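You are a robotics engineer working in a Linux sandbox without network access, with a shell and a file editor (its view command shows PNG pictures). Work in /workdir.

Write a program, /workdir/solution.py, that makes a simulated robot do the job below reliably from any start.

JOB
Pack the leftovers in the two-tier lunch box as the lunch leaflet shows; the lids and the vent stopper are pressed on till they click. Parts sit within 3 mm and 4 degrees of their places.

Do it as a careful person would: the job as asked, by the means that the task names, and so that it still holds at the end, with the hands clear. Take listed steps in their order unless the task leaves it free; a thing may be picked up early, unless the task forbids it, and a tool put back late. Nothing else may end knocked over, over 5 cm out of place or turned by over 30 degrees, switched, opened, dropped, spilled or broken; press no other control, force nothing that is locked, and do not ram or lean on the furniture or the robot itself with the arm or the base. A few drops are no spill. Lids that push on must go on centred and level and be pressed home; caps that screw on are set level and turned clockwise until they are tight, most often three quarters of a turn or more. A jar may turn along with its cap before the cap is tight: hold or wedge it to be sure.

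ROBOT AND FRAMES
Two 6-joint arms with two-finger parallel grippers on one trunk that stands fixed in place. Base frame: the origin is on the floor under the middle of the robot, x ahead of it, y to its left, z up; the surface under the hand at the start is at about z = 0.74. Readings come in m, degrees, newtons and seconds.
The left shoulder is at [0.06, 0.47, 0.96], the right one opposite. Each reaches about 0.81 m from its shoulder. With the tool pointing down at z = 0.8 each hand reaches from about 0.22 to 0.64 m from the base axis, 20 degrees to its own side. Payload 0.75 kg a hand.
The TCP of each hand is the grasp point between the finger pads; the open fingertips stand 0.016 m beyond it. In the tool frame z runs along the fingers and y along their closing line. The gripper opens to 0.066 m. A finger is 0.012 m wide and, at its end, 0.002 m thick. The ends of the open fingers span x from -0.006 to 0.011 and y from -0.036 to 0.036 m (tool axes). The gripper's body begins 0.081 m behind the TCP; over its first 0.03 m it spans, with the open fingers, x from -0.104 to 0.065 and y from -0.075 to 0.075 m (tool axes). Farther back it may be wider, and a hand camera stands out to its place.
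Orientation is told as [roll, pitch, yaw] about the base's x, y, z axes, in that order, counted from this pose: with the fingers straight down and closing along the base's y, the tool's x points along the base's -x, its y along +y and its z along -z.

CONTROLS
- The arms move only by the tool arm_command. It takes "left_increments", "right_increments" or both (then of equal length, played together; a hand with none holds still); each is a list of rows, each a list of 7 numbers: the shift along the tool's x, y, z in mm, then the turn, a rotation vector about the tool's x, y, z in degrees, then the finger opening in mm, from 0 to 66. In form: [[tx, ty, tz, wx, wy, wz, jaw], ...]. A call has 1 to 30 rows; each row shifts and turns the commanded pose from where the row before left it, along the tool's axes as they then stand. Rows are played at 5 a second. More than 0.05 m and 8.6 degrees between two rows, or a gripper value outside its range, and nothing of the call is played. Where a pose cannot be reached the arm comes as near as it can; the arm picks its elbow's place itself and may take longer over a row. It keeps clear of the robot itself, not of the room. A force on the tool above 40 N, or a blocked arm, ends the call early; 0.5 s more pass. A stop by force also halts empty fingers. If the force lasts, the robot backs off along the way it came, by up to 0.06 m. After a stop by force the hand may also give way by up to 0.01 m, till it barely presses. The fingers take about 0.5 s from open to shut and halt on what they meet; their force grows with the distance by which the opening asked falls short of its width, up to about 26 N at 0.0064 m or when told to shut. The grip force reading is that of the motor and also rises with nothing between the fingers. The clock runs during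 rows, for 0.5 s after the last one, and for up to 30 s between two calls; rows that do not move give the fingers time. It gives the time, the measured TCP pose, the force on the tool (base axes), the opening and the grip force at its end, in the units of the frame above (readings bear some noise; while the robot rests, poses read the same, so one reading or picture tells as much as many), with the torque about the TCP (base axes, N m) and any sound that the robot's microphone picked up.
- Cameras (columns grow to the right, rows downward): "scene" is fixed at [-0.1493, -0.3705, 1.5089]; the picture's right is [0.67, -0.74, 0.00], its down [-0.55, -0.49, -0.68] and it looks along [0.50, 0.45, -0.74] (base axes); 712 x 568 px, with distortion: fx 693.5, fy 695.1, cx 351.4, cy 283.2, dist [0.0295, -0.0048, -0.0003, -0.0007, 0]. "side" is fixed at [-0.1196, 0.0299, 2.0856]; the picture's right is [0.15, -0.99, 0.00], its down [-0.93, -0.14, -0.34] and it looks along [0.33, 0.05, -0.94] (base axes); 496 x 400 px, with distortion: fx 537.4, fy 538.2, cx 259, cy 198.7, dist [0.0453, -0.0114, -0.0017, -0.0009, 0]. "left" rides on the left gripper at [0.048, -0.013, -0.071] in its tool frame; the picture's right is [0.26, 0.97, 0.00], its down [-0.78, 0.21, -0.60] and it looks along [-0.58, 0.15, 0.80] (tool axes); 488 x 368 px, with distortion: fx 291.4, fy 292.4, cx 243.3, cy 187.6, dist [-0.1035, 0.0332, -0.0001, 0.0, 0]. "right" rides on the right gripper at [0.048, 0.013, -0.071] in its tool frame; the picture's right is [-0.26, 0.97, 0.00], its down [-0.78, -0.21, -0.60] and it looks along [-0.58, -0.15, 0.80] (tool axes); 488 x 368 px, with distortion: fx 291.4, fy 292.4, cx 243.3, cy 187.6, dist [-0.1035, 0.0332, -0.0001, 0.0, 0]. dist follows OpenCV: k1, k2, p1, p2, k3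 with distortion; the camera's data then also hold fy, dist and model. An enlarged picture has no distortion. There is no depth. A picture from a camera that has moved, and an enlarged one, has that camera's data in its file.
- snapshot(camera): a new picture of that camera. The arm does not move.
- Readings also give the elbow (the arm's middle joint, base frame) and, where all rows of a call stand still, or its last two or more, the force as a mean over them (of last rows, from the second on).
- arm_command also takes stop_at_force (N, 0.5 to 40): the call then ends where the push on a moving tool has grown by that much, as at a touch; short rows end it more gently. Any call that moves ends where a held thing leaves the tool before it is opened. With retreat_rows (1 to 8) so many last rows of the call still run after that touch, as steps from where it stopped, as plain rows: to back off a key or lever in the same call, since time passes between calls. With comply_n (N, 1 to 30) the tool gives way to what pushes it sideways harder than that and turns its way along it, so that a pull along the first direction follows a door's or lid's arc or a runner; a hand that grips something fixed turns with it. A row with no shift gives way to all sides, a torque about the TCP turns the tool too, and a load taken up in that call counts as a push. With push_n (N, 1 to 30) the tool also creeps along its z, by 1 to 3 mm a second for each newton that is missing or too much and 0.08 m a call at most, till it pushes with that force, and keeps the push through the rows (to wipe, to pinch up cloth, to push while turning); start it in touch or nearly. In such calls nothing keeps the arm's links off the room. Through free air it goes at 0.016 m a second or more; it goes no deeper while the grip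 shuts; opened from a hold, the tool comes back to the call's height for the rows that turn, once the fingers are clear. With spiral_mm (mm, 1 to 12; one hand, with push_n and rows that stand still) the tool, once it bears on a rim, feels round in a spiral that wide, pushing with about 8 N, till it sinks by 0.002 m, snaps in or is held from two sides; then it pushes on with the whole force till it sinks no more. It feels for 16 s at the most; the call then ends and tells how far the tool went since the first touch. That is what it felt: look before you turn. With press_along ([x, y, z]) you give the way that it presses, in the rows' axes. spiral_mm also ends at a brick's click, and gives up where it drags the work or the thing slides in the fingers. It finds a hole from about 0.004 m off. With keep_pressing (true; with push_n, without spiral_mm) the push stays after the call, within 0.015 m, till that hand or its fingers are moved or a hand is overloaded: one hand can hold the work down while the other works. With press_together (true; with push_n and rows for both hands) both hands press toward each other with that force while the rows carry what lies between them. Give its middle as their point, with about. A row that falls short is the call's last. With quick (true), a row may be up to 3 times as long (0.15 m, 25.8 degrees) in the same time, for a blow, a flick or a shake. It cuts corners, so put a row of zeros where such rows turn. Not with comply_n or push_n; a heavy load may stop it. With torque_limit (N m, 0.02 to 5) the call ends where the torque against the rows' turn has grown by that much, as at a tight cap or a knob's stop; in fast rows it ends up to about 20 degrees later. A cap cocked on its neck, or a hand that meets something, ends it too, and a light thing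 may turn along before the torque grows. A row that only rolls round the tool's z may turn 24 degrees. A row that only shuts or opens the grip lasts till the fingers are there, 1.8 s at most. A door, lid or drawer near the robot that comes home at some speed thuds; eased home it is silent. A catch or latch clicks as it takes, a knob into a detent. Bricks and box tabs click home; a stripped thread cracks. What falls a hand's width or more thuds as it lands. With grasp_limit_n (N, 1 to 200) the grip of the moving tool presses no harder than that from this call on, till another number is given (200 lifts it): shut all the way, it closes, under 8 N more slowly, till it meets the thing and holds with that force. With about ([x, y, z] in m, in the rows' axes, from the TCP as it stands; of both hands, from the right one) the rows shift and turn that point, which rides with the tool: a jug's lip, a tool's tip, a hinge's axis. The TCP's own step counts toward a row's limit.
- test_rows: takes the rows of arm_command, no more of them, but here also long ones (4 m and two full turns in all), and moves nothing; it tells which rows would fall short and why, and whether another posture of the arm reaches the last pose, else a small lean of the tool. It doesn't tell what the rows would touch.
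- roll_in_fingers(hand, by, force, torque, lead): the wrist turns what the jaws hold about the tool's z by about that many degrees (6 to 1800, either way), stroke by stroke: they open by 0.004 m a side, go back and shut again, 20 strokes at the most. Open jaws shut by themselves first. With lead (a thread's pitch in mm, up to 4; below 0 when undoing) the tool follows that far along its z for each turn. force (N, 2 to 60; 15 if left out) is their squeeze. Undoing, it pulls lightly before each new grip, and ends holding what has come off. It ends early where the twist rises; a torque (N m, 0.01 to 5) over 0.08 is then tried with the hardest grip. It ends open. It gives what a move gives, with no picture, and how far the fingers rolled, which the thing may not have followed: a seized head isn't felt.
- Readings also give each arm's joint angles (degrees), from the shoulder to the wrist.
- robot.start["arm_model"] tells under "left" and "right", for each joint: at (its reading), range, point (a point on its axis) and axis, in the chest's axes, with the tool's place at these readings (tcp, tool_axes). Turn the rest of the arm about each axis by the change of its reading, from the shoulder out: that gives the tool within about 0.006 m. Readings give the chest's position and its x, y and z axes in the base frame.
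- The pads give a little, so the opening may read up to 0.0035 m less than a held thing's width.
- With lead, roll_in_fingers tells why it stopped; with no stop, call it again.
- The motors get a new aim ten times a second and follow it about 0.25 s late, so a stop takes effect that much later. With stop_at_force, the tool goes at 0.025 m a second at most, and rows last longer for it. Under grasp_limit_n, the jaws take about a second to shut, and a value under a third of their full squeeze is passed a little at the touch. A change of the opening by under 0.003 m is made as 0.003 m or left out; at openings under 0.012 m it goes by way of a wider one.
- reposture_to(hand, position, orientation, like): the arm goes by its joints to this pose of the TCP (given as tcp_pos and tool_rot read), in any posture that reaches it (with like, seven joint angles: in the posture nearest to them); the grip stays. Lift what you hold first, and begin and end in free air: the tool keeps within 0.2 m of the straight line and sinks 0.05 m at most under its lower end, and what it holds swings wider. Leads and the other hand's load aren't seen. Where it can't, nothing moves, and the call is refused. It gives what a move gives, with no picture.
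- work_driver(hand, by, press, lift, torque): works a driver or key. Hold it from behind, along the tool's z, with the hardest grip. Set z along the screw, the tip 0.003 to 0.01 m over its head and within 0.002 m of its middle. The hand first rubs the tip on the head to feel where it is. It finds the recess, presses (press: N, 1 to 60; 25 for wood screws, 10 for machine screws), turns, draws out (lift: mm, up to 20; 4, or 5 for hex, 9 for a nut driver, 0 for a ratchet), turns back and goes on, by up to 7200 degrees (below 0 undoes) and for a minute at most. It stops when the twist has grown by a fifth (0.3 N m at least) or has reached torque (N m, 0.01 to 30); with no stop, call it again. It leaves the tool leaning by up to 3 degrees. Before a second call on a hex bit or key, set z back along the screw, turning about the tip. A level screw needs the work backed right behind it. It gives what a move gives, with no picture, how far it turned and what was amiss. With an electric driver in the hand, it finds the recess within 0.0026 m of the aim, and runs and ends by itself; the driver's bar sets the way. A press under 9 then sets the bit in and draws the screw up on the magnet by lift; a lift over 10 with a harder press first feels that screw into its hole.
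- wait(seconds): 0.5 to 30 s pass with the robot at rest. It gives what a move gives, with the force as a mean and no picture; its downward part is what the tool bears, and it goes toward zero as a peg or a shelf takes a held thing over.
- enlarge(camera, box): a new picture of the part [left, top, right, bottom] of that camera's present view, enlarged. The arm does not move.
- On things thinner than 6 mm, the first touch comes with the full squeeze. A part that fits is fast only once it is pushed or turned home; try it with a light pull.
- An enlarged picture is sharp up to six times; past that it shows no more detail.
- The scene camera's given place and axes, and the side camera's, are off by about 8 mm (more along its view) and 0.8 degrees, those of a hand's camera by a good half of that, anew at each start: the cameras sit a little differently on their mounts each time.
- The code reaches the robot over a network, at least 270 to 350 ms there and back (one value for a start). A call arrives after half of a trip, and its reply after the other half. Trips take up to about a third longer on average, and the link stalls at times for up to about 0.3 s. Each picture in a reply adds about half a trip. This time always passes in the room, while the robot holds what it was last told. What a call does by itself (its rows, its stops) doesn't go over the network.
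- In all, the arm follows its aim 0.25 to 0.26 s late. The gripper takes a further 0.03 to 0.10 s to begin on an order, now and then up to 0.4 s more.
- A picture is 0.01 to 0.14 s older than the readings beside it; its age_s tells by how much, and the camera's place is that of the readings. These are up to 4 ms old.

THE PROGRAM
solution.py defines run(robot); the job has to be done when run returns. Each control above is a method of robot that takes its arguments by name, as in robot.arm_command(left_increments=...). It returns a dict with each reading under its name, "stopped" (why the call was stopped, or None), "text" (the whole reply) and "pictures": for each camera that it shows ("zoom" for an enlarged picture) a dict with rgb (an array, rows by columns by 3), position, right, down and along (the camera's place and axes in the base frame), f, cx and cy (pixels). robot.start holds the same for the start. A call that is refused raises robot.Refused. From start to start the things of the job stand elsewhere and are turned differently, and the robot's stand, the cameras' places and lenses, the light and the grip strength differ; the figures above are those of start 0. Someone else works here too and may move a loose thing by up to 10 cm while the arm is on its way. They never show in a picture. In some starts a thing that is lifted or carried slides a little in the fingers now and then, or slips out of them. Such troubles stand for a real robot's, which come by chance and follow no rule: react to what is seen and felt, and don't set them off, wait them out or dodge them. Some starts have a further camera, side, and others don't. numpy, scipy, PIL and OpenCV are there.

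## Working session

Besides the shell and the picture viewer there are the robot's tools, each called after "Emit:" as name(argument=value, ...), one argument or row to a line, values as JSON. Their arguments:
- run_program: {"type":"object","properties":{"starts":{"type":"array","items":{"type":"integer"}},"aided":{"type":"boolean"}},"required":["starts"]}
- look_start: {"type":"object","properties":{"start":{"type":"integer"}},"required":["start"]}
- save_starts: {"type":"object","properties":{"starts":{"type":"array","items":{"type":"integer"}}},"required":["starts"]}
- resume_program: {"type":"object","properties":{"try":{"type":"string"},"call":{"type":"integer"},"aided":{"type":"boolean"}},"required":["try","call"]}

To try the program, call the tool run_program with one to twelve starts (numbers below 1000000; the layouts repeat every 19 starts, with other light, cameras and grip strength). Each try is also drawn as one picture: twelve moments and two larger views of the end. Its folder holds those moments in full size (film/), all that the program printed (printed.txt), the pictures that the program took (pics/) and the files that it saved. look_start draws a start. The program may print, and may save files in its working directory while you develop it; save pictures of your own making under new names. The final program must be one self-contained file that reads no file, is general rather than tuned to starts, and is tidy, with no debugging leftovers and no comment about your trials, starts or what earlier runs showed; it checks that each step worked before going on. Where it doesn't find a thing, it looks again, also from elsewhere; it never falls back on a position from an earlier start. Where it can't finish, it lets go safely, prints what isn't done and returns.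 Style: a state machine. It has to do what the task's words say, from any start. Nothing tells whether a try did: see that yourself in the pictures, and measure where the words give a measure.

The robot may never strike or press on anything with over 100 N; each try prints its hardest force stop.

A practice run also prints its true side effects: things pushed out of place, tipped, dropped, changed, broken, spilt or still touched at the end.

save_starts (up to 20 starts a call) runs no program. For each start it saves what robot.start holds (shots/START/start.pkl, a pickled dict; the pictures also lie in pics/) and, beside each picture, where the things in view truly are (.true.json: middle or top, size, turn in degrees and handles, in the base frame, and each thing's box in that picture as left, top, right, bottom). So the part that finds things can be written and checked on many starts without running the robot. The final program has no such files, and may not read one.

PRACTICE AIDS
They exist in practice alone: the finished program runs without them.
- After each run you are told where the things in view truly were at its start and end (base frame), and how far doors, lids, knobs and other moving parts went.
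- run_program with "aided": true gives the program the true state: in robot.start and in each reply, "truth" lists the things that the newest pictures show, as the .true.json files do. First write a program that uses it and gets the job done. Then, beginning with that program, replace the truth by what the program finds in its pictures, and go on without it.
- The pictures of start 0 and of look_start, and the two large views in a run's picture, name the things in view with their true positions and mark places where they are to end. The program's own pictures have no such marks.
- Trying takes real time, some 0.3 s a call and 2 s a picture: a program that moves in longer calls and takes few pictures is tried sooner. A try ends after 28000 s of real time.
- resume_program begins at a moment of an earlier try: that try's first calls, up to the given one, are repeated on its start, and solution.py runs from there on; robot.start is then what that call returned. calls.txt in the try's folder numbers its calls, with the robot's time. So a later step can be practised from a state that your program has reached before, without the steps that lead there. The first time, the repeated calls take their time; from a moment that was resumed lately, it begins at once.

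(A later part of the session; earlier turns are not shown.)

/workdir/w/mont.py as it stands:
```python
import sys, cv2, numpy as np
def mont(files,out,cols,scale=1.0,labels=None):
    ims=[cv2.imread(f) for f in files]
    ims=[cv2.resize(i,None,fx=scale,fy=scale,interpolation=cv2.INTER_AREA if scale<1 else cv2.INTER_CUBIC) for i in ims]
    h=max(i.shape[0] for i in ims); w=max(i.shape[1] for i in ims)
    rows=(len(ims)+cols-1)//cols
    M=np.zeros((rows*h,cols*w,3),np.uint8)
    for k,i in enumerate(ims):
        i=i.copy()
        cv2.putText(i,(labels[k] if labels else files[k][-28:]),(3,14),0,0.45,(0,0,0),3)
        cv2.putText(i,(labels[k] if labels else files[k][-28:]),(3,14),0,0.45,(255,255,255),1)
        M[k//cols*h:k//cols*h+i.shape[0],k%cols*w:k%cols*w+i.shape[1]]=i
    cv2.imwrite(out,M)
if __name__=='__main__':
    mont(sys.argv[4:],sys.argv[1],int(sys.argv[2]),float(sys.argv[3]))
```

Emit:
run_program(
  starts=[1000,1001,1002,1003,1004,1005,1006,1007,1008,1009],
)

```text
start 1000: the program ran to its end; ended at 1893 s after 969 calls; force stops 0; side effects: none; picture: runs/027_start1000/film.png
truly, at the start (base frame, m): lower lunch box tier middle [0.387, 0.004, 0.767], turned 174.0 degrees; upper lunch box tier middle [0.426, 0.27, 0.771], turned -90.0 degrees; divider middle [0.27, 0.413, 0.762], turned -90.0 degrees; leftover chicken piece middle [0.233, -0.155, 0.755], turned -95.0 degrees; leftover spinach clump middle [0.306, -0.138, 0.752], turned -90.0 degrees; rice ball middle [0.306, -0.272, 0.76], turned -90.0 degrees; sauce pot middle [0.384, -0.138, 0.757], turned -90.0 degrees; fluted cup middle [0.561, -0.263, 0.751], turned -179.0 degrees; small plum middle [0.463, -0.284, 0.759], turned -90.0 degrees; divider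 middle [0.426, 0.413, 0.762], turned -90.0 degrees; leftover chicken piece middle [0.233, -0.26, 0.755], turned -85.0 degrees; leftover spinach clump middle [0.306, -0.206, 0.752], turned -10.0 degrees; rice ball middle [0.306, -0.342, 0.76], turned -10.0 degrees; sauce pot middle [0.384, -0.206, 0.757], turned -90.0 degrees; fluted cup middle [0.463, -0.214, 0.755], turned -90.0 degrees; small plum middle [0.463, -0.346, 0.759], turned -90.0 degrees
truly, at the end (base frame, m): lower lunch box tier middle [0.391, 0.004, 0.767], turned 174.0 degrees; upper lunch box tier middle [0.392, 0.004, 0.815], turned -6.0 degrees; divider middle [0.392, 0.004, 0.816], turned -6.0 degrees; leftover chicken piece middle [0.337, -0.021, 0.755], turned -7.0 degrees; leftover spinach clump middle [0.336, -0.02, 0.774], turned -135.0 degrees; rice ball middle [0.439, -0.032, 0.76], turned -34.0 degrees; sauce pot middle [0.337, -0.022, 0.811], turned -64.0 degrees; fluted cup middle [0.446, 0.031, 0.809], turned -152.0 degrees; small plum middle [0.441, -0.031, 0.817], turned -66.0 degrees; divider middle [0.391, 0.004, 0.762], turned 174.0 degrees; leftover chicken piece middle [0.343, 0.039, 0.755], turned -6.0 degrees; leftover spinach clump middle [0.343, 0.039, 0.774], turned -76.0 degrees; rice ball middle [0.444, 0.03, 0.76], turned 74.0 degrees; sauce pot middle [0.343, 0.041, 0.811], turned -81.0 degrees; fluted cup middle [0.441, -0.032, 0.809], turned -46.0 degrees; small plum middle [0.445, 0.032, 0.817], turned -55.0 degrees
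The lunch box is packed.

start 1001: the program ran to its end; ended at 2570 s after 1540 calls; force stops 0; side effects: none; picture: runs/027_start1001/film.png
truly, at the start (base frame, m): lower lunch box tier middle [0.362, 0.131, 0.767], turned 89.0 degrees; upper lunch box tier middle [0.426, 0.37, 0.771], turned -90.0 degrees; divider middle [0.27, 0.513, 0.762], turned -90.0 degrees; leftover chicken piece middle [0.233, -0.055, 0.755], turned -95.0 degrees; leftover spinach clump middle [0.306, -0.038, 0.752], turned -90.0 degrees; rice ball middle [0.306, -0.172, 0.76], turned -90.0 degrees; sauce pot middle [0.384, -0.038, 0.757], turned -90.0 degrees; fluted cup middle [0.463, -0.04, 0.755], turned -90.0 degrees; small plum middle [0.463, -0.184, 0.759], turned -90.0 degrees; divider middle [0.426, 0.513, 0.762], turned -90.0 degrees; leftover chicken piece middle [0.233, -0.16, 0.755], turned -85.0 degrees; leftover spinach clump middle [0.299, -0.117, 0.752], turned 5.0 degrees; rice ball middle [0.306, -0.242, 0.76], turned -10.0 degrees; sauce pot middle [0.384, -0.106, 0.757], turned -90.0 degrees; fluted cup middle [0.571, -0.104, 0.751], turned 145.0 degrees; small plum middle [0.463, -0.246, 0.759], turned -90.0 degrees
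truly, at the end (base frame, m): lower lunch box tier middle [0.36, 0.131, 0.767], turned 90.0 degrees; upper lunch box tier middle [0.359, 0.131, 0.815], turned -90.0 degrees; divider middle [0.359, 0.131, 0.816], turned -90.0 degrees; leftover chicken piece middle [0.391, 0.182, 0.755], turned -90.0 degrees; leftover spinach clump middle [0.391, 0.181, 0.774], turned -65.0 degrees; rice ball middle [0.391, 0.08, 0.76], turned 16.0 degrees; sauce pot middle [0.392, 0.183, 0.811], turned -72.0 degrees; fluted cup middle [0.389, 0.078, 0.809], turned -167.0 degrees; small plum middle [0.388, 0.079, 0.817], turned -76.0 degrees; divider middle [0.36, 0.131, 0.762], turned -91.0 degrees; leftover chicken piece middle [0.329, 0.184, 0.755], turned -89.0 degrees; leftover spinach clump middle [0.33, 0.184, 0.774], turned 15.0 degrees; rice ball middle [0.327, 0.081, 0.76], turned 120.0 degrees; sauce pot middle [0.328, 0.182, 0.811], turned -14.0 degrees; fluted cup middle [0.329, 0.079, 0.809], turned 55.0 degrees; lunch box lid middle [0.359, 0.131, 0.854], turned -91.0 degrees
The lunch box is packed.

start 1002: the program ran to its end; ended at 2037 s after 1167 calls; force stops 0; side effects: none; picture: runs/027_start1002/film.png
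truly, at the start (base frame, m): lower lunch box tier middle [0.363, -0.001, 0.767], turned 174.0 degrees; upper lunch box tier middle [0.426, 0.27, 0.771], turned -90.0 degrees; divider middle [0.27, 0.413, 0.762], turned -90.0 degrees; leftover chicken piece middle [0.233, -0.155, 0.755], turned -95.0 degrees; leftover spinach clump middle [0.333, -0.142, 0.752], turned 95.0 degrees; rice ball middle [0.294, -0.261, 0.76], turned -2.0 degrees; sauce pot middle [0.394, -0.138, 0.757], turned -100.0 degrees; fluted cup middle [0.463, -0.14, 0.755], turned -90.0 degrees; small plum middle [0.441, -0.291, 0.759], turned 51.0 degrees; divider middle [0.426, 0.413, 0.762], turned -90.0 degrees; leftover chicken piece middle [0.233, -0.26, 0.755], turned -85.0 degrees; leftover spinach clump middle [0.306, -0.206, 0.752], turned -10.0 degrees; rice ball middle [0.311, -0.331, 0.76], turned 156.0 degrees; sauce pot middle [0.384, -0.206, 0.757], turned -90.0 degrees; fluted cup middle [0.567, -0.289, 0.751], turned 38.0 degrees; small plum middle [0.439, -0.344, 0.759], turned 11.0 degrees
truly, at the end (base frame, m): lower lunch box tier middle [0.365, 0.0, 0.767], turned 175.0 degrees; upper lunch box tier middle [0.365, 0.0, 0.815], turned -5.0 degrees; divider middle [0.366, 0.0, 0.816], turned 175.0 degrees; leftover chicken piece middle [0.317, 0.037, 0.755], turned -6.0 degrees; leftover spinach clump middle [0.318, 0.036, 0.774], turned 37.0 degrees; rice ball middle [0.418, 0.028, 0.76], turned 50.0 degrees; sauce pot middle [0.317, 0.035, 0.811], turned -81.0 degrees; fluted cup middle [0.419, 0.028, 0.809], turned -76.0 degrees; divider middle [0.365, 0.0, 0.762], turned 175.0 degrees; leftover chicken piece middle [0.311, -0.026, 0.755], turned -7.0 degrees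; leftover spinach clump middle [0.312, -0.028, 0.774], turned -66.0 degrees; rice ball middle [0.412, -0.035, 0.76], turned -151.0 degrees; sauce pot middle [0.311, -0.027, 0.811], turned -56.0 degrees; fluted cup middle [0.414, -0.036, 0.809], turned 95.0 degrees; small plum middle [0.413, -0.036, 0.817], turned 47.0 degrees; lunch box lid middle [0.365, 0.0, 0.854], turned -5.0 degrees
The lunch box is packed.

start 1003: the program ran to its end; ended at 2376 s after 1239 calls; force stops 0; side effects: none; picture: runs/027_start1003/film.png
truly, at the start (base frame, m): lower lunch box tier middle [0.323, 0.037, 0.767], turned -86.0 degrees; upper lunch box tier middle [0.426, 0.27, 0.771], turned -90.0 degrees; divider middle [0.27, 0.413, 0.762], turned -90.0 degrees; leftover chicken piece middle [0.233, -0.155, 0.755], turned -95.0 degrees; leftover spinach clump middle [0.306, -0.138, 0.752], turned -90.0 degrees; rice ball middle [0.306, -0.272, 0.76], turned -90.0 degrees; sauce pot middle [0.384, -0.138, 0.757], turned -90.0 degrees; fluted cup middle [0.463, -0.14, 0.755], turned -90.0 degrees; small plum middle [0.463, -0.284, 0.759], turned -90.0 degrees; divider middle [0.426, 0.413, 0.762], turned -90.0 degrees; leftover chicken piece middle [0.233, -0.26, 0.755], turned -85.0 degrees; leftover spinach clump middle [0.322, -0.19, 0.752], turned -38.0 degrees; rice ball middle [0.319, -0.359, 0.76], turned 59.0 degrees; sauce pot middle [0.384, -0.206, 0.757], turned -90.0 degrees; fluted cup middle [0.463, -0.214, 0.755], turned -90.0 degrees; small plum middle [0.463, -0.346, 0.759], turned -90.0 degrees
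truly, at the end (base frame, m): lower lunch box tier middle [0.324, 0.035, 0.767], turned -85.0 degrees; upper lunch box tier middle [0.323, 0.036, 0.815], turned -85.0 degrees; divider middle [0.323, 0.035, 0.762], turned -85.0 degrees; leftover chicken piece middle [0.349, 0.089, 0.755], turned -86.0 degrees; leftover spinach clump middle [0.349, 0.089, 0.774], turned -154.0 degrees; rice ball middle [0.359, -0.013, 0.76], turned -129.0 degrees; sauce pot middle [0.35, 0.089, 0.811], turned -84.0 degrees; fluted cup middle [0.357, -0.013, 0.809], turned -132.0 degrees; small plum middle [0.359, -0.014, 0.817], turned 6.0 degrees; divider middle [0.324, 0.036, 0.816], turned -85.0 degrees; leftover chicken piece middle [0.288, 0.084, 0.755], turned -87.0 degrees; leftover spinach clump middle [0.289, 0.084, 0.774], turned -25.0 degrees; rice ball middle [0.295, -0.017, 0.76], turned 75.0 degrees; sauce pot middle [0.287, 0.084, 0.811], turned -102.0 degrees; fluted cup middle [0.297, -0.018, 0.809], turned -118.0 degrees; small plum middle [0.295, -0.018, 0.817], turned -47.0 degrees
The lunch box is packed.

start 1004: the program ran to its end; ended at 2454 s after 1302 calls; force stops 0; side effects: none; picture: runs/027_start1004/film.png
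truly, at the start (base frame, m): lower lunch box tier middle [0.428, 0.175, 0.767], turned -160.0 degrees; upper lunch box tier middle [0.476, 0.42, 0.771], turned -90.0 degrees; divider middle [0.32, 0.563, 0.762], turned -90.0 degrees; leftover chicken piece middle [0.283, -0.005, 0.755], turned -95.0 degrees; leftover spinach clump middle [0.356, 0.012, 0.752], turned -90.0 degrees; rice ball middle [0.356, -0.122, 0.76], turned -90.0 degrees; sauce pot middle [0.413, 0.011, 0.757], turned 39.0 degrees; fluted cup middle [0.61, -0.102, 0.751], turned 4.0 degrees; small plum middle [0.513, -0.134, 0.759], turned -90.0 degrees; divider middle [0.476, 0.563, 0.762], turned -90.0 degrees; leftover chicken piece middle [0.283, -0.11, 0.755], turned -85.0 degrees; leftover spinach clump middle [0.356, -0.056, 0.752], turned -10.0 degrees; rice ball middle [0.353, -0.208, 0.76], turned -151.0 degrees; sauce pot middle [0.434, -0.056, 0.757], turned -90.0 degrees; fluted cup middle [0.5, -0.05, 0.755], turned -90.0 degrees; small plum middle [0.521, -0.213, 0.759], turned -123.0 degrees
truly, at the end (base frame, m): lower lunch box tier middle [0.426, 0.177, 0.767], turned -160.0 degrees; upper lunch box tier middle [0.426, 0.178, 0.815], turned 20.0 degrees; divider middle [0.426, 0.177, 0.816], turned -160.0 degrees; leftover chicken piece middle [0.389, 0.129, 0.755], turned 21.0 degrees; leftover spinach clump middle [0.391, 0.13, 0.774], turned -31.0 degrees; rice ball middle [0.485, 0.166, 0.76], turned -75.0 degrees; sauce pot middle [0.387, 0.131, 0.811], turned -162.0 degrees; fluted cup middle [0.463, 0.224, 0.809], turned 26.0 degrees; small plum middle [0.485, 0.167, 0.817], turned -112.0 degrees; divider middle [0.426, 0.178, 0.762], turned -160.0 degrees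; leftover chicken piece middle [0.368, 0.19, 0.755], turned 19.0 degrees; leftover spinach clump middle [0.366, 0.19, 0.774], turned 114.0 degrees; rice ball middle [0.464, 0.224, 0.76], turned -30.0 degrees; sauce pot middle [0.366, 0.189, 0.811], turned -103.0 degrees; fluted cup middle [0.484, 0.166, 0.809], turned -74.0 degrees; small plum middle [0.463, 0.225, 0.817], turned -39.0 degrees
The lunch box is packed.

start 1005: the program ran to its end; ended at 2799 s after 1583 calls; force stops 0; side effects: none; picture: runs/027_start1005/film.png
truly, at the start (base frame, m): lower lunch box tier middle [0.391, 0.123, 0.767], turned 84.0 degrees; upper lunch box tier middle [0.426, 0.37, 0.771], turned -90.0 degrees; divider middle [0.288, 0.501, 0.762], turned -85.0 degrees; leftover chicken piece middle [0.233, -0.055, 0.755], turned -95.0 degrees; leftover spinach clump middle [0.32, -0.035, 0.752], turned -3.0 degrees; rice ball middle [0.306, -0.172, 0.76], turned -90.0 degrees; sauce pot middle [0.384, -0.038, 0.757], turned -90.0 degrees; fluted cup middle [0.463, -0.04, 0.755], turned -90.0 degrees; small plum middle [0.463, -0.184, 0.759], turned -90.0 degrees; divider middle [0.426, 0.513, 0.762], turned -90.0 degrees; leftover chicken piece middle [0.233, -0.16, 0.755], turned -85.0 degrees; leftover spinach clump middle [0.306, -0.106, 0.752], turned -10.0 degrees; rice ball middle [0.306, -0.242, 0.76], turned -10.0 degrees; sauce pot middle [0.384, -0.106, 0.757], turned -90.0 degrees; fluted cup middle [0.554, -0.136, 0.751], turned -48.0 degrees; small plum middle [0.463, -0.246, 0.759], turned -90.0 degrees
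truly, at the end (base frame, m): lower lunch box tier middle [0.39, 0.123, 0.767], turned 84.0 degrees; upper lunch box tier middle [0.39, 0.123, 0.815], turned -96.0 degrees; divider middle [0.39, 0.123, 0.816], turned -96.0 degrees; leftover chicken piece middle [0.425, 0.17, 0.755], turned -96.0 degrees; leftover spinach clump middle [0.425, 0.17, 0.774], turned -63.0 degrees; rice ball middle [0.415, 0.069, 0.76], turned -50.0 degrees; sauce pot middle [0.426, 0.17, 0.811], turned -23.0 degrees; fluted cup middle [0.415, 0.068, 0.809], turned -175.0 degrees; small plum middle [0.414, 0.068, 0.817], turned -101.0 degrees; divider middle [0.389, 0.123, 0.762], turned -96.0 degrees; leftover chicken piece middle [0.364, 0.177, 0.755], turned -97.0 degrees; leftover spinach clump middle [0.365, 0.176, 0.774], turned -74.0 degrees; rice ball middle [0.355, 0.077, 0.76], turned 10.0 degrees; sauce pot middle [0.363, 0.176, 0.811], turned 4.0 degrees; fluted cup middle [0.354, 0.073, 0.809], turned -124.0 degrees; small plum middle [0.353, 0.073, 0.817], turned -28.0 degrees
The lunch box is packed.

start 1006: the program ran to its end; ended at 2306 s after 1218 calls; force stops 0; side effects: none; picture: runs/027_start1006/film.png
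truly, at the start (base frame, m): lower lunch box tier middle [0.329, 0.049, 0.767], turned 5.0 degrees; upper lunch box tier middle [0.476, 0.27, 0.771], turned -90.0 degrees; divider middle [0.32, 0.413, 0.762], turned -90.0 degrees; leftover chicken piece middle [0.273, -0.149, 0.755], turned -97.0 degrees; leftover spinach clump middle [0.347, -0.135, 0.752], turned -92.0 degrees; rice ball middle [0.343, -0.269, 0.76], turned -92.0 degrees; sauce pot middle [0.424, -0.116, 0.757], turned -68.0 degrees; fluted cup middle [0.499, -0.197, 0.755], turned 23.0 degrees; small plum middle [0.499, -0.285, 0.759], turned -92.0 degrees; divider middle [0.476, 0.413, 0.762], turned -90.0 degrees; leftover chicken piece middle [0.27, -0.254, 0.755], turned -87.0 degrees; leftover spinach clump middle [0.33, -0.207, 0.752], turned 75.0 degrees; rice ball middle [0.341, -0.339, 0.76], turned -12.0 degrees; sauce pot middle [0.423, -0.205, 0.757], turned -92.0 degrees; fluted cup middle [0.611, -0.311, 0.751], turned -142.0 degrees; small plum middle [0.497, -0.347, 0.759], turned -92.0 degrees
truly, at the end (base frame, m): lower lunch box tier middle [0.329, 0.052, 0.767], turned 5.0 degrees; upper lunch box tier middle [0.329, 0.053, 0.815], turned 5.0 degrees; divider middle [0.329, 0.052, 0.762], turned -175.0 degrees; leftover chicken piece middle [0.281, 0.016, 0.755], turned 5.0 degrees; leftover spinach clump middle [0.28, 0.018, 0.774], turned 111.0 degrees; rice ball middle [0.383, 0.026, 0.76], turned -38.0 degrees; sauce pot middle [0.281, 0.017, 0.811], turned -37.0 degrees; fluted cup middle [0.384, 0.025, 0.809], turned 74.0 degrees; small plum middle [0.385, 0.025, 0.817], turned -67.0 degrees; divider middle [0.329, 0.053, 0.816], turned -175.0 degrees; leftover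 chicken piece middle [0.276, 0.078, 0.755], turned 4.0 degrees; leftover spinach clump middle [0.275, 0.079, 0.774], turned 40.0 degrees; rice ball middle [0.376, 0.088, 0.76], turned 10.0 degrees; sauce pot middle [0.275, 0.079, 0.811], turned -58.0 degrees; fluted cup middle [0.377, 0.088, 0.809], turned -117.0 degrees; small plum middle [0.378, 0.089, 0.817], turned -37.0 degrees
The lunch box is packed.

start 1007: the program ran to its end; ended at 3075 s after 1777 calls; force stops 0; side effects: none; picture: runs/027_start1007/film.png
truly, at the start (base frame, m): lower lunch box tier middle [0.365, 0.129, 0.767], turned -92.0 degrees; upper lunch box tier middle [0.426, 0.37, 0.771], turned -90.0 degrees; divider middle [0.27, 0.513, 0.762], turned -90.0 degrees; leftover chicken piece middle [0.233, -0.055, 0.755], turned -95.0 degrees; leftover spinach clump middle [0.306, -0.038, 0.752], turned -90.0 degrees; rice ball middle [0.306, -0.172, 0.76], turned -90.0 degrees; sauce pot middle [0.384, -0.038, 0.757], turned -90.0 degrees; fluted cup middle [0.463, -0.04, 0.755], turned -90.0 degrees; small plum middle [0.446, -0.179, 0.759], turned 1.0 degrees; divider middle [0.426, 0.513, 0.762], turned -90.0 degrees; leftover chicken piece middle [0.233, -0.16, 0.755], turned -85.0 degrees; leftover spinach clump middle [0.306, -0.106, 0.752], turned -10.0 degrees; rice ball middle [0.294, -0.26, 0.76], turned 44.0 degrees; sauce pot middle [0.384, -0.106, 0.757], turned -90.0 degrees; fluted cup middle [0.565, -0.13, 0.751], turned -6.0 degrees; small plum middle [0.463, -0.246, 0.759], turned -90.0 degrees
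truly, at the end (base frame, m): lower lunch box tier middle [0.36, 0.127, 0.767], turned -92.0 degrees; upper lunch box tier middle [0.361, 0.126, 0.815], turned -92.0 degrees; divider middle [0.36, 0.127, 0.816], turned -92.0 degrees; leftover chicken piece middle [0.395, 0.177, 0.755], turned -92.0 degrees; leftover spinach clump middle [0.395, 0.176, 0.774], turned -115.0 degrees; rice ball middle [0.391, 0.076, 0.76], turned -13.0 degrees; sauce pot middle [0.394, 0.177, 0.811], turned -56.0 degrees; fluted cup middle [0.392, 0.073, 0.809], turned -168.0 degrees; small plum middle [0.391, 0.075, 0.817], turned 28.0 degrees; divider middle [0.36, 0.127, 0.762], turned -92.0 degrees; leftover chicken piece middle [0.333, 0.179, 0.755], turned -92.0 degrees; leftover spinach clump middle [0.334, 0.18, 0.774], turned -53.0 degrees; rice ball middle [0.329, 0.078, 0.76], turned 119.0 degrees; sauce pot middle [0.331, 0.178, 0.811], turned -155.0 degrees; fluted cup middle [0.329, 0.075, 0.809], turned -48.0 degrees; small plum middle [0.33, 0.075, 0.817], turned -38.0 degrees
The lunch box is packed.

start 1008: the program ran to its end; ended at 2631 s after 1490 calls; force stops 0; side effects: none; picture: runs/027_start1008/film.png
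truly, at the start (base frame, m): lower lunch box tier middle [0.351, 0.081, 0.767], turned -90.0 degrees; upper lunch box tier middle [0.426, 0.32, 0.771], turned -90.0 degrees; divider middle [0.27, 0.463, 0.762], turned -90.0 degrees; leftover chicken piece middle [0.223, -0.101, 0.755], turned -95.0 degrees; leftover spinach clump middle [0.296, -0.084, 0.752], turned -90.0 degrees; rice ball middle [0.295, -0.218, 0.76], turned -90.0 degrees; sauce pot middle [0.374, -0.084, 0.757], turned -90.0 degrees; fluted cup middle [0.453, -0.087, 0.755], turned -90.0 degrees; small plum middle [0.452, -0.239, 0.759], turned -33.0 degrees; divider middle [0.426, 0.463, 0.762], turned -90.0 degrees; leftover chicken piece middle [0.222, -0.206, 0.755], turned -85.0 degrees; leftover spinach clump middle [0.295, -0.152, 0.752], turned -10.0 degrees; rice ball middle [0.295, -0.288, 0.76], turned -10.0 degrees; sauce pot middle [0.361, -0.145, 0.757], turned -118.0 degrees; fluted cup middle [0.6, -0.223, 0.751], turned 20.0 degrees; small plum middle [0.431, -0.299, 0.759], turned 57.0 degrees
truly, at the end (base frame, m): lower lunch box tier middle [0.352, 0.082, 0.767], turned -90.0 degrees; upper lunch box tier middle [0.352, 0.083, 0.815], turned -90.0 degrees; divider middle [0.353, 0.083, 0.816], turned -90.0 degrees; leftover chicken piece middle [0.382, 0.133, 0.755], turned -89.0 degrees; leftover spinach clump middle [0.382, 0.133, 0.774], turned -26.0 degrees; rice ball middle [0.383, 0.032, 0.76], turned -106.0 degrees; sauce pot middle [0.382, 0.135, 0.811], turned 75.0 degrees; fluted cup middle [0.383, 0.032, 0.809], turned 133.0 degrees; small plum middle [0.385, 0.032, 0.817], turned 174.0 degrees; divider middle [0.352, 0.082, 0.762], turned -90.0 degrees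; leftover chicken piece middle [0.32, 0.133, 0.755], turned -90.0 degrees; leftover spinach clump middle [0.322, 0.133, 0.774], turned -29.0 degrees; sauce pot middle [0.32, 0.133, 0.811], turned -80.0 degrees; fluted cup middle [0.32, 0.031, 0.809], turned 0.0 degrees; small plum middle [0.321, 0.031, 0.817], turned 54.0 degrees; lunch box lid middle [0.352, 0.083, 0.854], turned -90.0 degrees
The lunch box is packed.

start 1009: the program ran to its end; ended at 623 s after 384 calls; force stops 1, the hardest at 48 N; side effects: none; picture: runs/027_start1009/film.png
truly, at the start (base frame, m): lower lunch box tier middle [0.365, 0.08, 0.767], turned -83.0 degrees; upper lunch box tier middle [0.426, 0.32, 0.771], turned -90.0 degrees; divider middle [0.27, 0.463, 0.762], turned -90.0 degrees; leftover chicken piece middle [0.233, -0.105, 0.755], turned -95.0 degrees; leftover spinach clump middle [0.306, -0.088, 0.752], turned -90.0 degrees; rice ball middle [0.306, -0.222, 0.76], turned -90.0 degrees; sauce pot middle [0.384, -0.088, 0.757], turned -90.0 degrees; fluted cup middle [0.463, -0.09, 0.755], turned -90.0 degrees; small plum middle [0.463, -0.234, 0.759], turned -90.0 degrees; divider middle [0.537, 0.509, 0.75], turned -169.0 degrees; leftover chicken piece middle [0.233, -0.21, 0.755], turned -85.0 degrees; leftover spinach clump middle [0.306, -0.156, 0.752], turned -10.0 degrees; rice ball middle [0.306, -0.292, 0.76], turned -10.0 degrees; sauce pot middle [0.384, -0.156, 0.757], turned -90.0 degrees; fluted cup middle [0.555, -0.254, 0.751], turned 74.0 degrees; small plum middle [0.463, -0.296, 0.759], turned -90.0 degrees
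truly, at the end (base frame, m): lower lunch box tier middle [0.363, 0.078, 0.767], turned -83.0 degrees; upper lunch box tier middle [0.426, 0.32, 0.771], turned -90.0 degrees; divider middle [0.363, 0.079, 0.762], turned -83.0 degrees; leftover chicken piece middle [0.349, 0.437, 0.754], turned 27.0 degrees; leftover spinach clump middle [0.351, -0.098, 0.752], turned -114.0 degrees; rice ball middle [0.306, -0.222, 0.76], turned -90.0 degrees; sauce pot middle [0.385, -0.088, 0.757], turned -89.0 degrees; fluted cup middle [0.463, -0.09, 0.755], turned -90.0 degrees; small plum middle [0.463, -0.234, 0.759], turned -90.0 degrees; divider middle [0.537, 0.509, 0.75], turned -169.0 degrees; leftover chicken piece middle [0.233, -0.21, 0.755], turned -85.0 degrees; leftover spinach clump middle [0.306, -0.156, 0.752], turned -10.0 degrees; rice ball middle [0.306, -0.292, 0.76], turned -10.0 degrees; sauce pot middle [0.384, -0.156, 0.757], turned -90.0 degrees; fluted cup middle [0.555, -0.254, 0.751], turned 74.0 degrees; small plum middle [0.463, -0.296, 0.759], turned -90.0 degrees
Not done: chicken piece, chicken piece, spinach clump, spinach clump, rice ball, rice ball, upper tier, divider, sauce pot, sauce pot, pot lid, closed pot, pot lid, closed pot, fluted cup, fluted cup, plum, plum, lid, vent stopper
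```

```bash
cd /workdir && ls runs/027_start1009 runs/027_start1009/film; cat w/fin.py; cat runs/027_start1009/printed.txt; ls runs/027_start1009/pics | tail -5; cat runs/027_start1009/pics/$(ls runs/027_start1009/pics | tail -2 | head -1)
```

```text
runs/027_start1009:
calls.txt
film
film.png
pics
printed.txt
solution.py

runs/027_start1009/film:
00_0s.png
01_31s.png
02_67s.png
03_85s.png
04_140s.png
05_178s.png
06_224s.png
07_280s.png
08_347s.png
09_407s.png
10_506s.png
11_623s.png
"""True places of the packed things over time (aided runs): prints the last known and the worst ones."""
from series import *
def rel_truth(log):
    box={}; hist=[]
    for n,(name,k,rep,p) in enumerate(log):
        tr=rep.get('truth')
        if not tr: continue
        now={KN[u['name']]:u for u in tr if KN.get(u['name']) in (LOWER_TIER,UPPER_TIER)}; box.update(now); row=[]
        for u in tr:
            kind=KN.get(u['name'])
            if kind in (None,LOWER_TIER): continue
            z=u['centre'][2]-kind.size[2]/2; tier=UPPER_TIER if z>.792 and kind is not UPPER_TIER else LOWER_TIER
            b=box.get(tier)
            if not b: continue
            B=flat_pose(*b['centre'][:2],b['centre'][2]-.027,b['yaw']*DEG); p=apply(inverse(B),[*u['centre'][:2],z])*1e3
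            if abs(p[0])<90 and abs(p[1])<60 and -3<p[2]<(52 if kind is UPPER_TIER else 32):
                key=(kind.name[:3]+('2' if kind is DIVIDER and tier is UPPER_TIER else ''),0 if kind in (DIVIDER,UPPER_TIER) else int(np.sign(p[1])))
                off=p[:2]-(np.sign(p[:2])*(51,31) if key[1] else 0)
                row.append((key,off,wrap(u['yaw']*DEG-yaw_of(B),np.pi/2)/DEG if kind.period else 0,p[2]))
        hist.append((n+1,row))
    return hist
if __name__=='__main__':
  for run in sys.argv[1:]:
    if not os.path.exists(run+'/log.pkl'): continue
    st,log=pickle.load(open(run+'/log.pkl','rb')); last={}
    for n,row in rel_truth(log):
        for key,off,yaw,z in row: last[key]=(n,off,yaw,z)
    print(run[5:],' '.join('%s%s%.1f%s'%(k[0],'*' if norm(v[1])>2.7 or abs(v[2])>3 else ':',norm(v[1]),'/%d'%round(v[2]) if abs(v[2])>1.5 else '') for k,v in sorted(last.items(),key=lambda kv:kv[1][0])))
Not done: chicken piece, chicken piece, spinach clump, spinach clump, rice ball, rice ball, upper tier, divider, sauce pot, sauce pot, pot lid, closed pot, pot lid, closed pot, fluted cup, fluted cup, plum, plum, lid, vent stopper
389_zoom.png
391_zoom.json
391_zoom.png
395_zoom.json
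395_zoom.png
{"position": [0.3601, 0.4343, 1.0132], "right": [-0.2514, -0.9669, 0.0444], "down": [-0.874, 0.2465, 0.4188], "along": [-0.4159, 0.0665, -0.907], "f": 268.6, "cx": 243.2, "cy": 187.9, "age_s": 0.048}
```

View /workdir/runs/027_start1009/film.png

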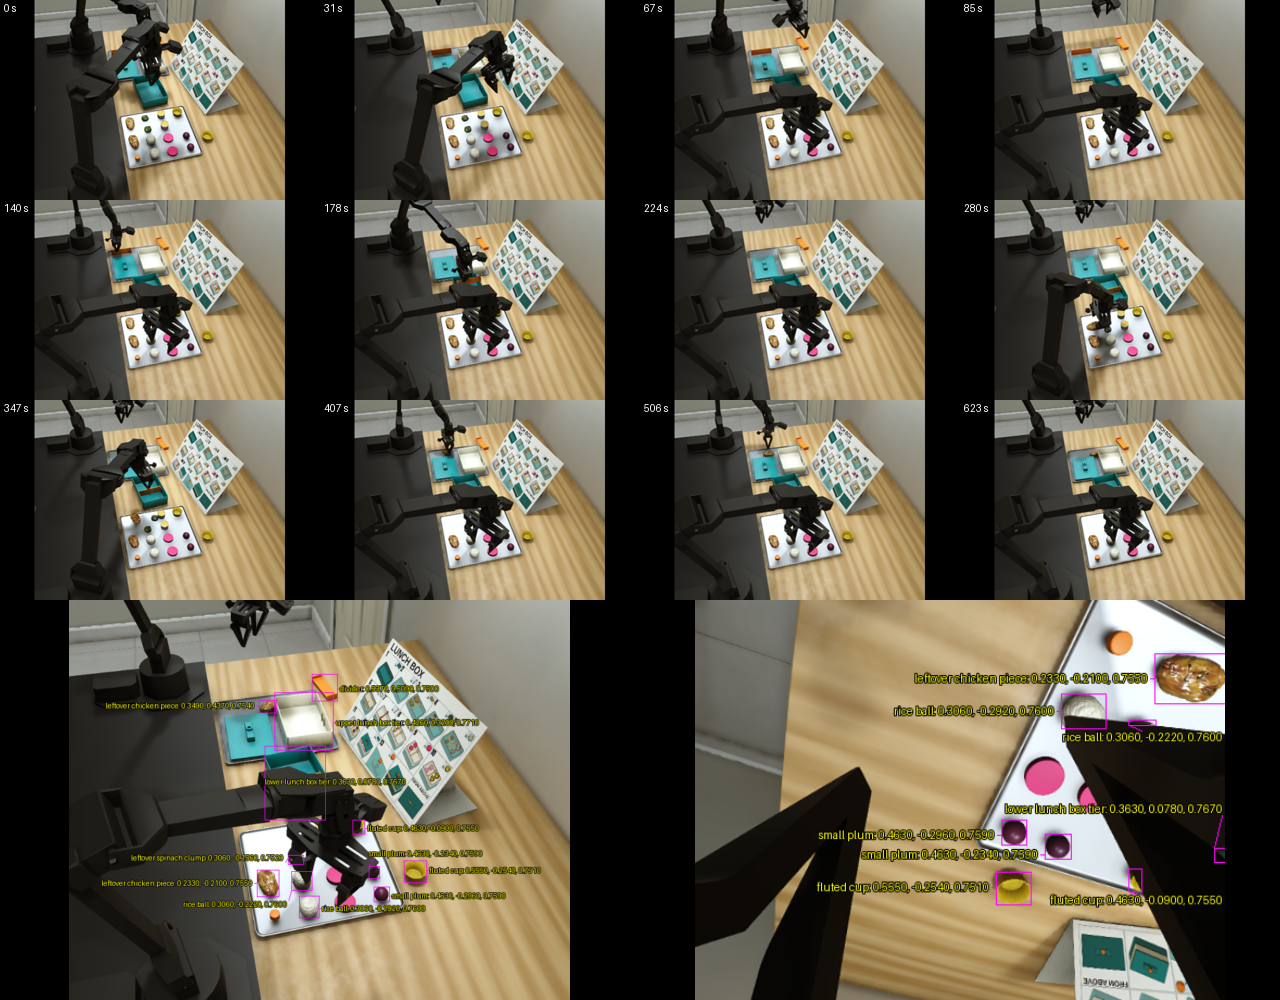

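```bash
cd /workdir && ls runs/027_start1009/pics/*.png | xargs -n1 basename | tr '\n' ' '; awk '{printf "%s:%s%s ", $1,$2,substr($4,1,3)} NR%20==0{print ""}' runs/027_start1009/calls.txt | sed -n 4,20p | cut -c1-420; python3 w/mont.py w/a.png 6 0.55 $(ls runs/027_start1009/pics/*zoom.png | sed -n 23,58p)
```

```text
000_left.png 000_right.png 000_scene.png 000_side.png 005_zoom.png 007_zoom.png 010_zoom.png 012_zoom.png 015_zoom.png 019_zoom.png 023_zoom.png 027_zoom.png 029_zoom.png 032_zoom.png 034_zoom.png 037_zoom.png 040_zoom.png 042_zoom.png 046_zoom.png 051_zoom.png 054_zoom.png 056_zoom.png 059_zoom.png 067_zoom.png 070_zoom.png 086_zoom.png 089_zoom.png 111_zoom.png 112_zoom.png 160_zoom.png 162_zoom.png 171_zoom.png 173_zoom.png 190_zoom.png 192_zoom.png 195_zoom.png 197_zoom.png 218_zoom.png 220_zoom.png 222_zoom.png 264_zoom.png 266_zoom.png 276_zoom.png 278_zoom.png 293_zoom.png 295_zoom.png 298_zoom.png 300_zoom.png 315_zoom.png 317_zoom.png 319_zoom.png 321_zoom.png 324_zoom.png 326_zoom.png 328_zoom.png 347_zoom.png 349_zoom.png 351_zoom.png 359_zoom.png 361_zoom.png 374_zoom.png 376_zoom.png 389_zoom.png 391_zoom.png 395_zoom.png 61:162.4arm 62:164.4arm 63:166.2arm 64:168.1arm 65:169.9arm 66:172.5arm 67:175.2arm 68:175.5enl 69:178.3arm 70:178.6enl 71:180.6arm 72:182.2arm 73:183.9arm 74:185.6arm 75:187.2arm 76:188.9arm 77:190.7arm 78:192.5arm 79:194.4arm 80:196.2arm 
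81:198.1arm 82:199.7arm 83:201.3arm 84:202.7arm 85:205.2arm 86:206.4arm 87:206.8tes 88:212.4arm 89:212.7enl 90:213.4enl 91:214.6tes 92:219.3arm 93:219.6tes 94:220.0tes 95:220.3tes 96:220.8tes 97:221.1tes 98:221.4tes 99:221.8tes 100:222.1tes 
101:222.4tes 102:222.8tes 103:223.2tes 104:223.5tes 105:223.8tes 106:224.2tes 107:224.5tes 108:224.9tes 109:225.2tes 110:225.6tes 111:225.9tes 112:226.2tes 113:226.6tes 114:226.9tes 115:227.3tes 116:227.7tes 117:228.1tes 118:228.5tes 119:228.8tes 120:229.2tes 
121:229.6tes 122:230.0tes 123:230.3tes 124:230.7tes 125:231.0tes 126:231.7tes 127:232.1tes 128:232.5tes 129:232.8tes 130:233.2tes 131:233.5tes 132:233.9tes 133:234.2tes 134:234.6tes 135:238.8arm 136:239.1enl 137:241.8arm 138:242.1enl 139:243.7arm 140:245.5arm 
141:247.5arm 142:249.1arm 143:251.4arm 144:253.6arm 145:257.9arm 146:258.2enl 147:260.9arm 148:261.2enl 149:263.4arm 150:265.0arm 151:266.6arm 152:268.2arm 153:269.8arm 154:271.5arm 155:273.2arm 156:274.9arm 157:276.1arm 158:278.6arm 159:280.0arm 160:284.2arm 
161:284.5tes 162:288.5arm 163:288.8enl 164:291.6arm 165:291.9enl 166:296.5arm 167:296.9enl 168:299.8arm 169:300.1enl 170:301.8arm 171:303.6arm 172:305.8arm 173:307.4arm 174:309.0arm 175:311.2arm 176:313.0arm 177:316.6arm 178:318.6arm 179:319.6rep 180:321.1arm 
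181:323.3arm 182:324.5arm 183:329.4arm 184:329.7tes 185:330.0tes 186:330.4tes 187:334.5arm 188:334.8enl 189:339.5arm 190:339.9enl 191:346.9arm 192:347.2enl 193:355.4arm 194:355.8tes 195:356.1tes 196:356.4tes 197:356.8tes 198:357.1tes 199:357.4tes 200:357.8tes 
201:358.1tes 202:358.6tes 203:359.0tes 204:359.3tes 205:359.7tes 206:360.0tes 207:360.4tes 208:360.7tes 209:361.0tes 210:361.4tes 211:361.8tes 212:362.1tes 213:362.4tes 214:362.8tes 215:363.2tes 216:363.6tes 217:363.9tes 218:364.3tes 219:364.7tes 220:365.0tes 
221:365.4tes 222:366.1tes 223:366.5tes 224:366.8tes 225:367.2tes 226:367.6tes 227:367.9tes 228:368.4tes 229:368.7tes 230:369.1tes 231:374.1arm 232:374.4enl 233:377.1arm 234:377.4enl 235:379.3arm 236:381.1arm 237:382.8arm 238:384.8arm 239:386.4arm 240:388.0arm 
241:390.0arm 242:395.3arm 243:395.7enl 244:398.3arm 245:398.6enl 246:400.7arm 247:402.4arm 248:404.0arm 249:405.6arm 250:407.3arm 251:408.9arm 252:410.5arm 253:412.1arm 254:413.8arm 255:415.2arm 256:417.4arm 257:418.6arm 258:423.4arm 259:423.7enl 260:426.5arm 
261:426.8enl 262:431.5arm 263:431.9enl 264:434.7arm 265:435.0enl 266:436.5arm 267:438.4arm 268:440.8arm 269:442.4arm 270:444.9arm 271:447.1arm 272:450.1arm 273:452.1arm 274:453.1rep 275:454.6arm 276:456.8arm 277:458.0arm 278:460.7arm 279:461.0enl 280:465.4arm 
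281:465.7enl 282:473.1arm 283:473.4enl 284:477.1arm 285:477.5enl 286:480.2arm 287:480.5enl 288:485.6arm 289:485.9enl 290:488.7arm 291:489.0enl 292:490.9arm 293:492.7arm 294:494.3arm 295:496.5arm 296:498.1arm 297:499.7arm 298:502.0arm 299:504.0arm 300:506.0arm 
301:507.1rep 302:508.5arm 303:510.7arm 304:512.6arm 305:513.0tes 306:513.3tes 307:513.7tes 308:518.8arm 309:519.0enl 310:523.4arm 311:523.7enl 312:528.6arm 313:529.0enl 314:530.6tes 315:531.0tes 316:531.4tes 317:531.9tes 318:532.3tes 319:536.3arm 320:536.7enl 
321:539.4arm 322:539.7enl 323:541.0arm 324:542.8arm 325:545.2arm 326:547.2arm 327:548.2rep 328:550.5arm 329:551.7arm 330:552.6tes 331:553.0tes 332:553.6tes 333:554.0tes 334:556.5arm 335:556.8enl 336:559.5arm 337:559.8enl 338:561.1arm 339:562.9arm 340:565.1arm 
341:569.4arm 342:570.8arm 343:573.0arm 344:574.2arm 345:574.6tes 346:575.0tes 347:575.3tes 348:578.9arm 349:579.2enl 350:585.1arm 351:585.4enl 352:592.8arm 353:595.4arm 354:595.7enl 355:597.4tes 356:598.0tes 357:599.0tes 358:599.5tes 359:600.0tes 360:600.4tes 
361:600.7tes 362:601.1tes 363:601.4tes 364:601.8tes 365:602.1tes 366:602.8tes 367:603.2tes 368:603.7tes 369:604.2tes 370:604.7tes 371:605.7tes 372:606.2tes 373:606.9tes 374:607.5tes 375:608.1tes 376:608.6tes 377:609.3tes 378:609.8tes 379:610.3tes 380:610.8tes 
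381:617.8arm 382:618.8arm 383:620.9arm 384:622.9arm 
```

View /workdir/w/a.png

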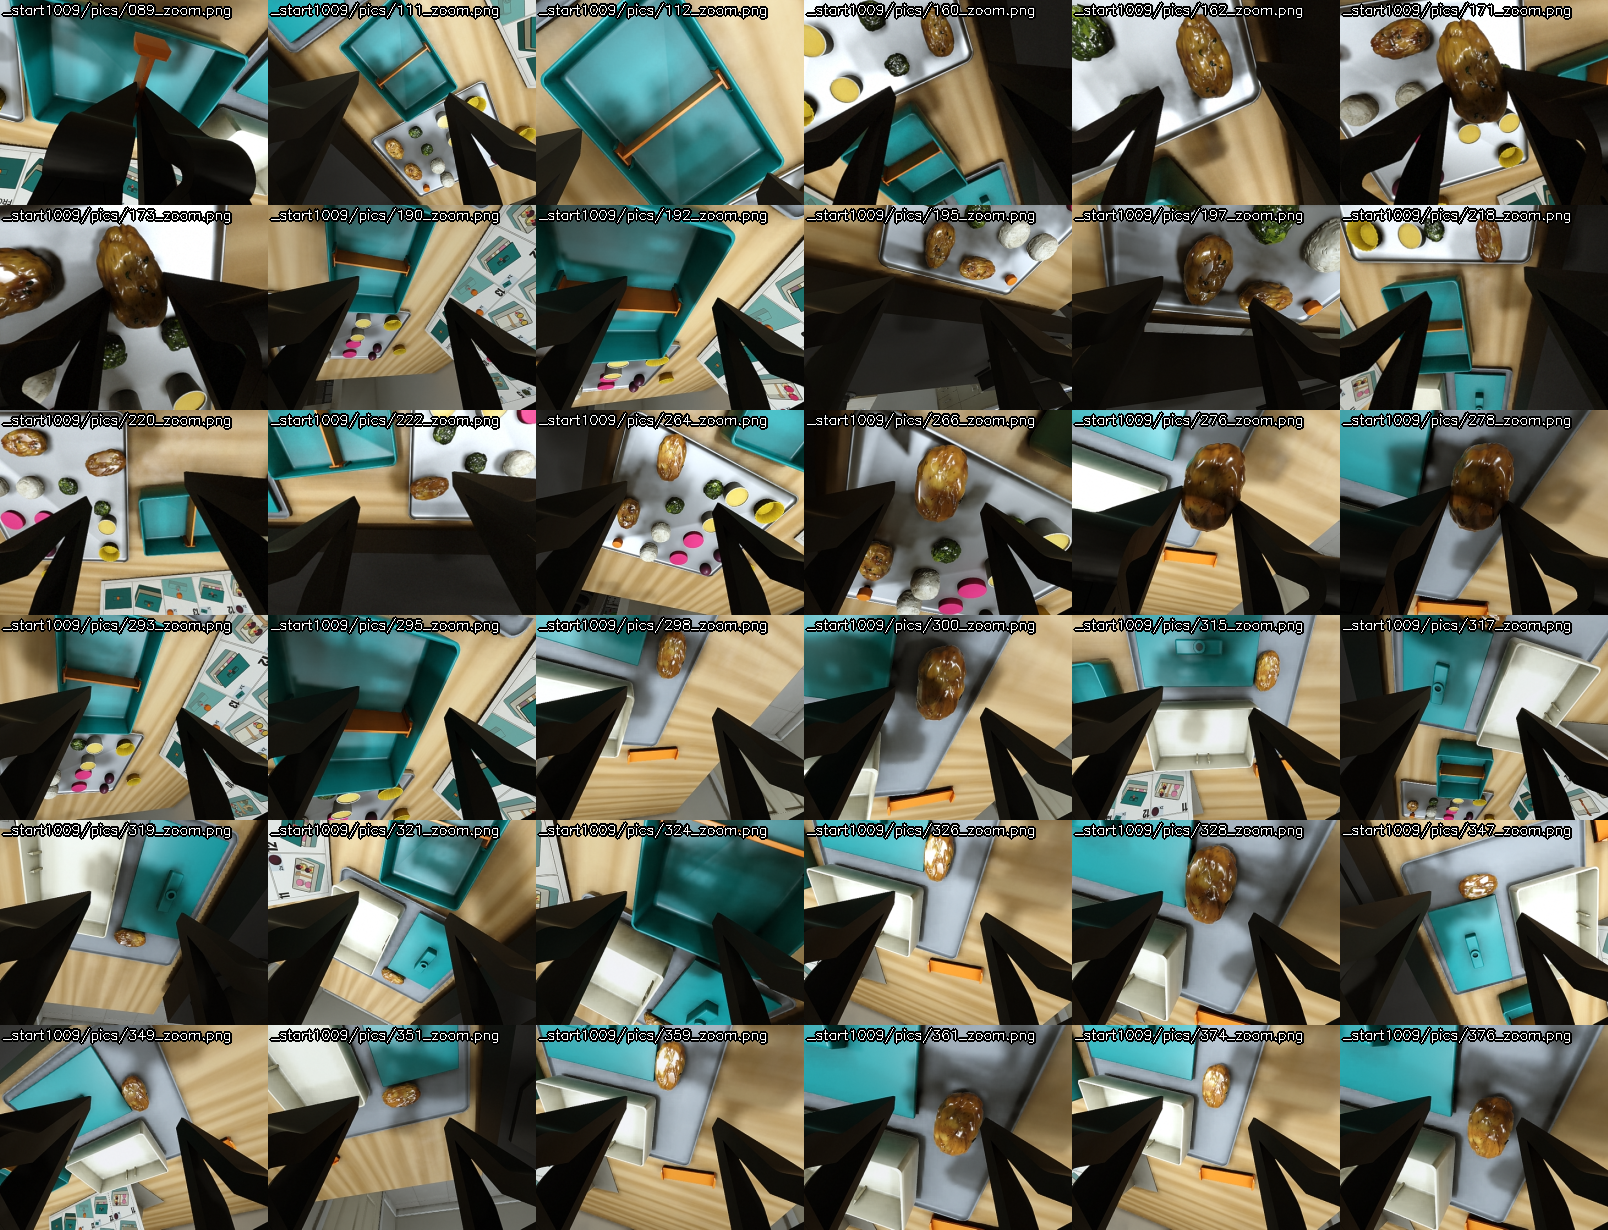

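```bash
cd /workdir && cat > w/judge.py <<'E'
"""stdin: lines 'start | L x y yaw | U x y yaw | d x y yaw | c x y yaw | s x y | r .. | p | u | m | T x y yaw' (mm)"""
import sys,numpy as np
for line in sys.stdin:
    if '|' not in line: continue
    P=[p.split() for p in line.split('|')]; name=P[0][0]; B={p[0]:np.array(p[1:],float) for p in P[1:] if p[0] in 'LU'}; out=[]; worst=0
    for p in P[1:]:
        k=p[0]; v=np.array(p[1:],float)
        if k=='L': continue
        b=B['U' if k in 'pumDT' else 'L']; a=np.radians(b[2]); R=np.array([[np.cos(a),np.sin(a)],[-np.sin(a),np.cos(a)]]); o=R@(v[:2]-b[:2])
        if k in 'csrpum': o=o-np.sign(o)*(51,31)
        d=np.hypot(*o); y=(v[2]-b[2]+45)%90-45 if len(v)>2 else 0; worst=max(worst,d)
        out.append('%s%.1f%s%s'%(k,d,'/%d'%y if abs(y)>1 else '','*' if d>2.5 or abs(y)>3 else ''))
    print(name,'worst %.1f:'%worst,*out)
E
python3 w/judge.py <<'E'
1000|L 391 4 174|U 392 4 -6|D 392 4 -6|c 337 -21 -7|s 336 -20|r 439 -32|p 337 -22|u 446 31|m 441 -31|d 391 4 174|c 343 39 -6|s 343 39|r 444 30|p 343 41|u 441 -32|m 445 32
1001|L 360 131 90|U 359 131 -90|D 359 131 -90|c 391 182 -90|s 391 181|r 391 80|p 392 183|u 389 78|m 388 79|d 360 131 -91|c 329 184 -89|s 330 184|r 327 81|p 328 182|u 329 79|T 359 131 -91
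1002|L 365 0 175|U 365 0 -5|D 366 0 175|c 317 37 -6|s 318 36|r 418 28|p 317 35|u 419 28|d 365 0 175|c 311 -26 -7|s 312 -28|r 412 -35|p 311 -27|u 414 -36|m 413 -36|T 365 0 -5
1003|L 324 35 -85|U 323 36 -85|d 323 35 -85|c 349 89 -86|s 349 89|r 359 -13|p 350 89|u 357 -13|m 359 -14|D 324 36 -85|c 288 84 -87|s 289 84|r 295 -17|p 287 84|u 297 -18|m 295 -18
1004|L 426 177 -160|U 426 178 20|D 426 177 -160|c 389 129 21|s 391 130|r 485 166|p 387 131|u 463 224|m 485 167|d 426 178 -160|c 368 190 19|s 366 190|r 464 224|p 366 189|u 484 166|m 463 225
1005|L 390 123 84|U 390 123 -96|D 390 123 -96|c 425 170 -96|s 425 170|r 415 69|p 426 170|u 415 68|m 414 68|d 389 123 -96|c 364 177 -97|s 365 176|r 355 77|p 363 176|u 354 73|m 353 73
1006|L 329 52 5|U 329 53 5|d 329 52 -175|c 281 16 5|s 280 18|r 383 26|p 281 17|u 384 25|m 385 25|D 329 53 -175|c 276 78 4|s 275 79|r 376 88|p 275 79|u 377 88|m 378 89
1007|L 360 127 -92|U 361 126 -92|D 360 127 -92|c 395 177 -92|s 395 176|r 391 76|p 394 177|u 392 73|m 391 75|d 360 127 -92|c 333 179 -92|s 334 180|r 329 78|p 331 178|u 329 75|m 330 75
1008|L 352 82 -90|U 352 83 -90|D 353 83 -90|c 382 133 -89|s 382 133|r 383 32|p 382 135|u 383 32|m 385 32|d 352 82 -90|c 320 133 -90|s 322 133|p 320 133|u 320 31|m 321 31|T 352 83 -90
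E
python3 - <<'E'
import cv2,numpy as np
ims=[]
for s in range(1000,1009):
    im=cv2.imread('/workdir/runs/027_start%d/film.png'%s)[600:,:640]; cv2.putText(im,str(s),(5,20),0,.7,(255,255,255),2); ims.append(im[:, 60:580])
cv2.imwrite('/workdir/w/a.png',np.vstack([np.hstack(ims[i:i+3]) for i in (0,3,6)]))
E
```

```text
1000 worst 2.7: U1.0 D0.0 c0.5 s1.8 r0.5 p1.2 u1.5 m1.9 d0.0 c1.3 s1.3 r1.1 p1.7 u1.5 m2.7*
1001 worst 2.2: U1.0 D0.0 c0.0 s1.0 r0.0 p2.2 u2.2 m2.2 d0.0 c2.0 s2.2 r2.2 p0.0 u1.4 T0.0
1002 worst 1.7: U0.0 D1.0 c1.7 s1.3 r1.6 p0.3 u1.6 d0.0 c0.7/-2 s1.6 r1.2 p0.7 u1.1 m0.7 T0.0
1003 worst 3.0: U1.4 d1.0 c1.5 s1.5 r0.3 p0.8 u1.6 m2.0 D1.0 c1.1/-2 s1.0 r3.0* p0.7 u0.7 m1.6
1004 worst 2.4: U1.0 D1.0 c1.5 s2.4 r0.8 p1.7 u0.7 m0.8 d1.0 c1.4 s2.0 r0.8 p1.6 u0.6 m0.5
1005 worst 2.7: U0.0 D0.0 c1.3 s1.3 r0.5 p0.5 u1.2 m1.8 d1.0 c0.5 s1.1 r1.9 p1.8 u2.5* m2.7*
1006 worst 2.9: U1.0 d0.0 c0.7 s1.6 r0.7 p0.7 u2.2 m2.9* D0.0 c0.7 s0.7 r1.3 p0.7 u0.3 m1.1
1007 worst 3.3: U1.4 D1.4 c2.2 s2.4 r2.1 p1.1 u2.0 m1.3 d0.0 c2.2 s3.3* r2.0 p0.8 u1.3 m2.1
1008 worst 2.0: U1.0 D1.0 c1.0 s1.0 r1.0 p1.4 u0.0 m2.0 d0.0 c1.0 s1.0 p1.4 u1.4 m1.0 T0.0
```

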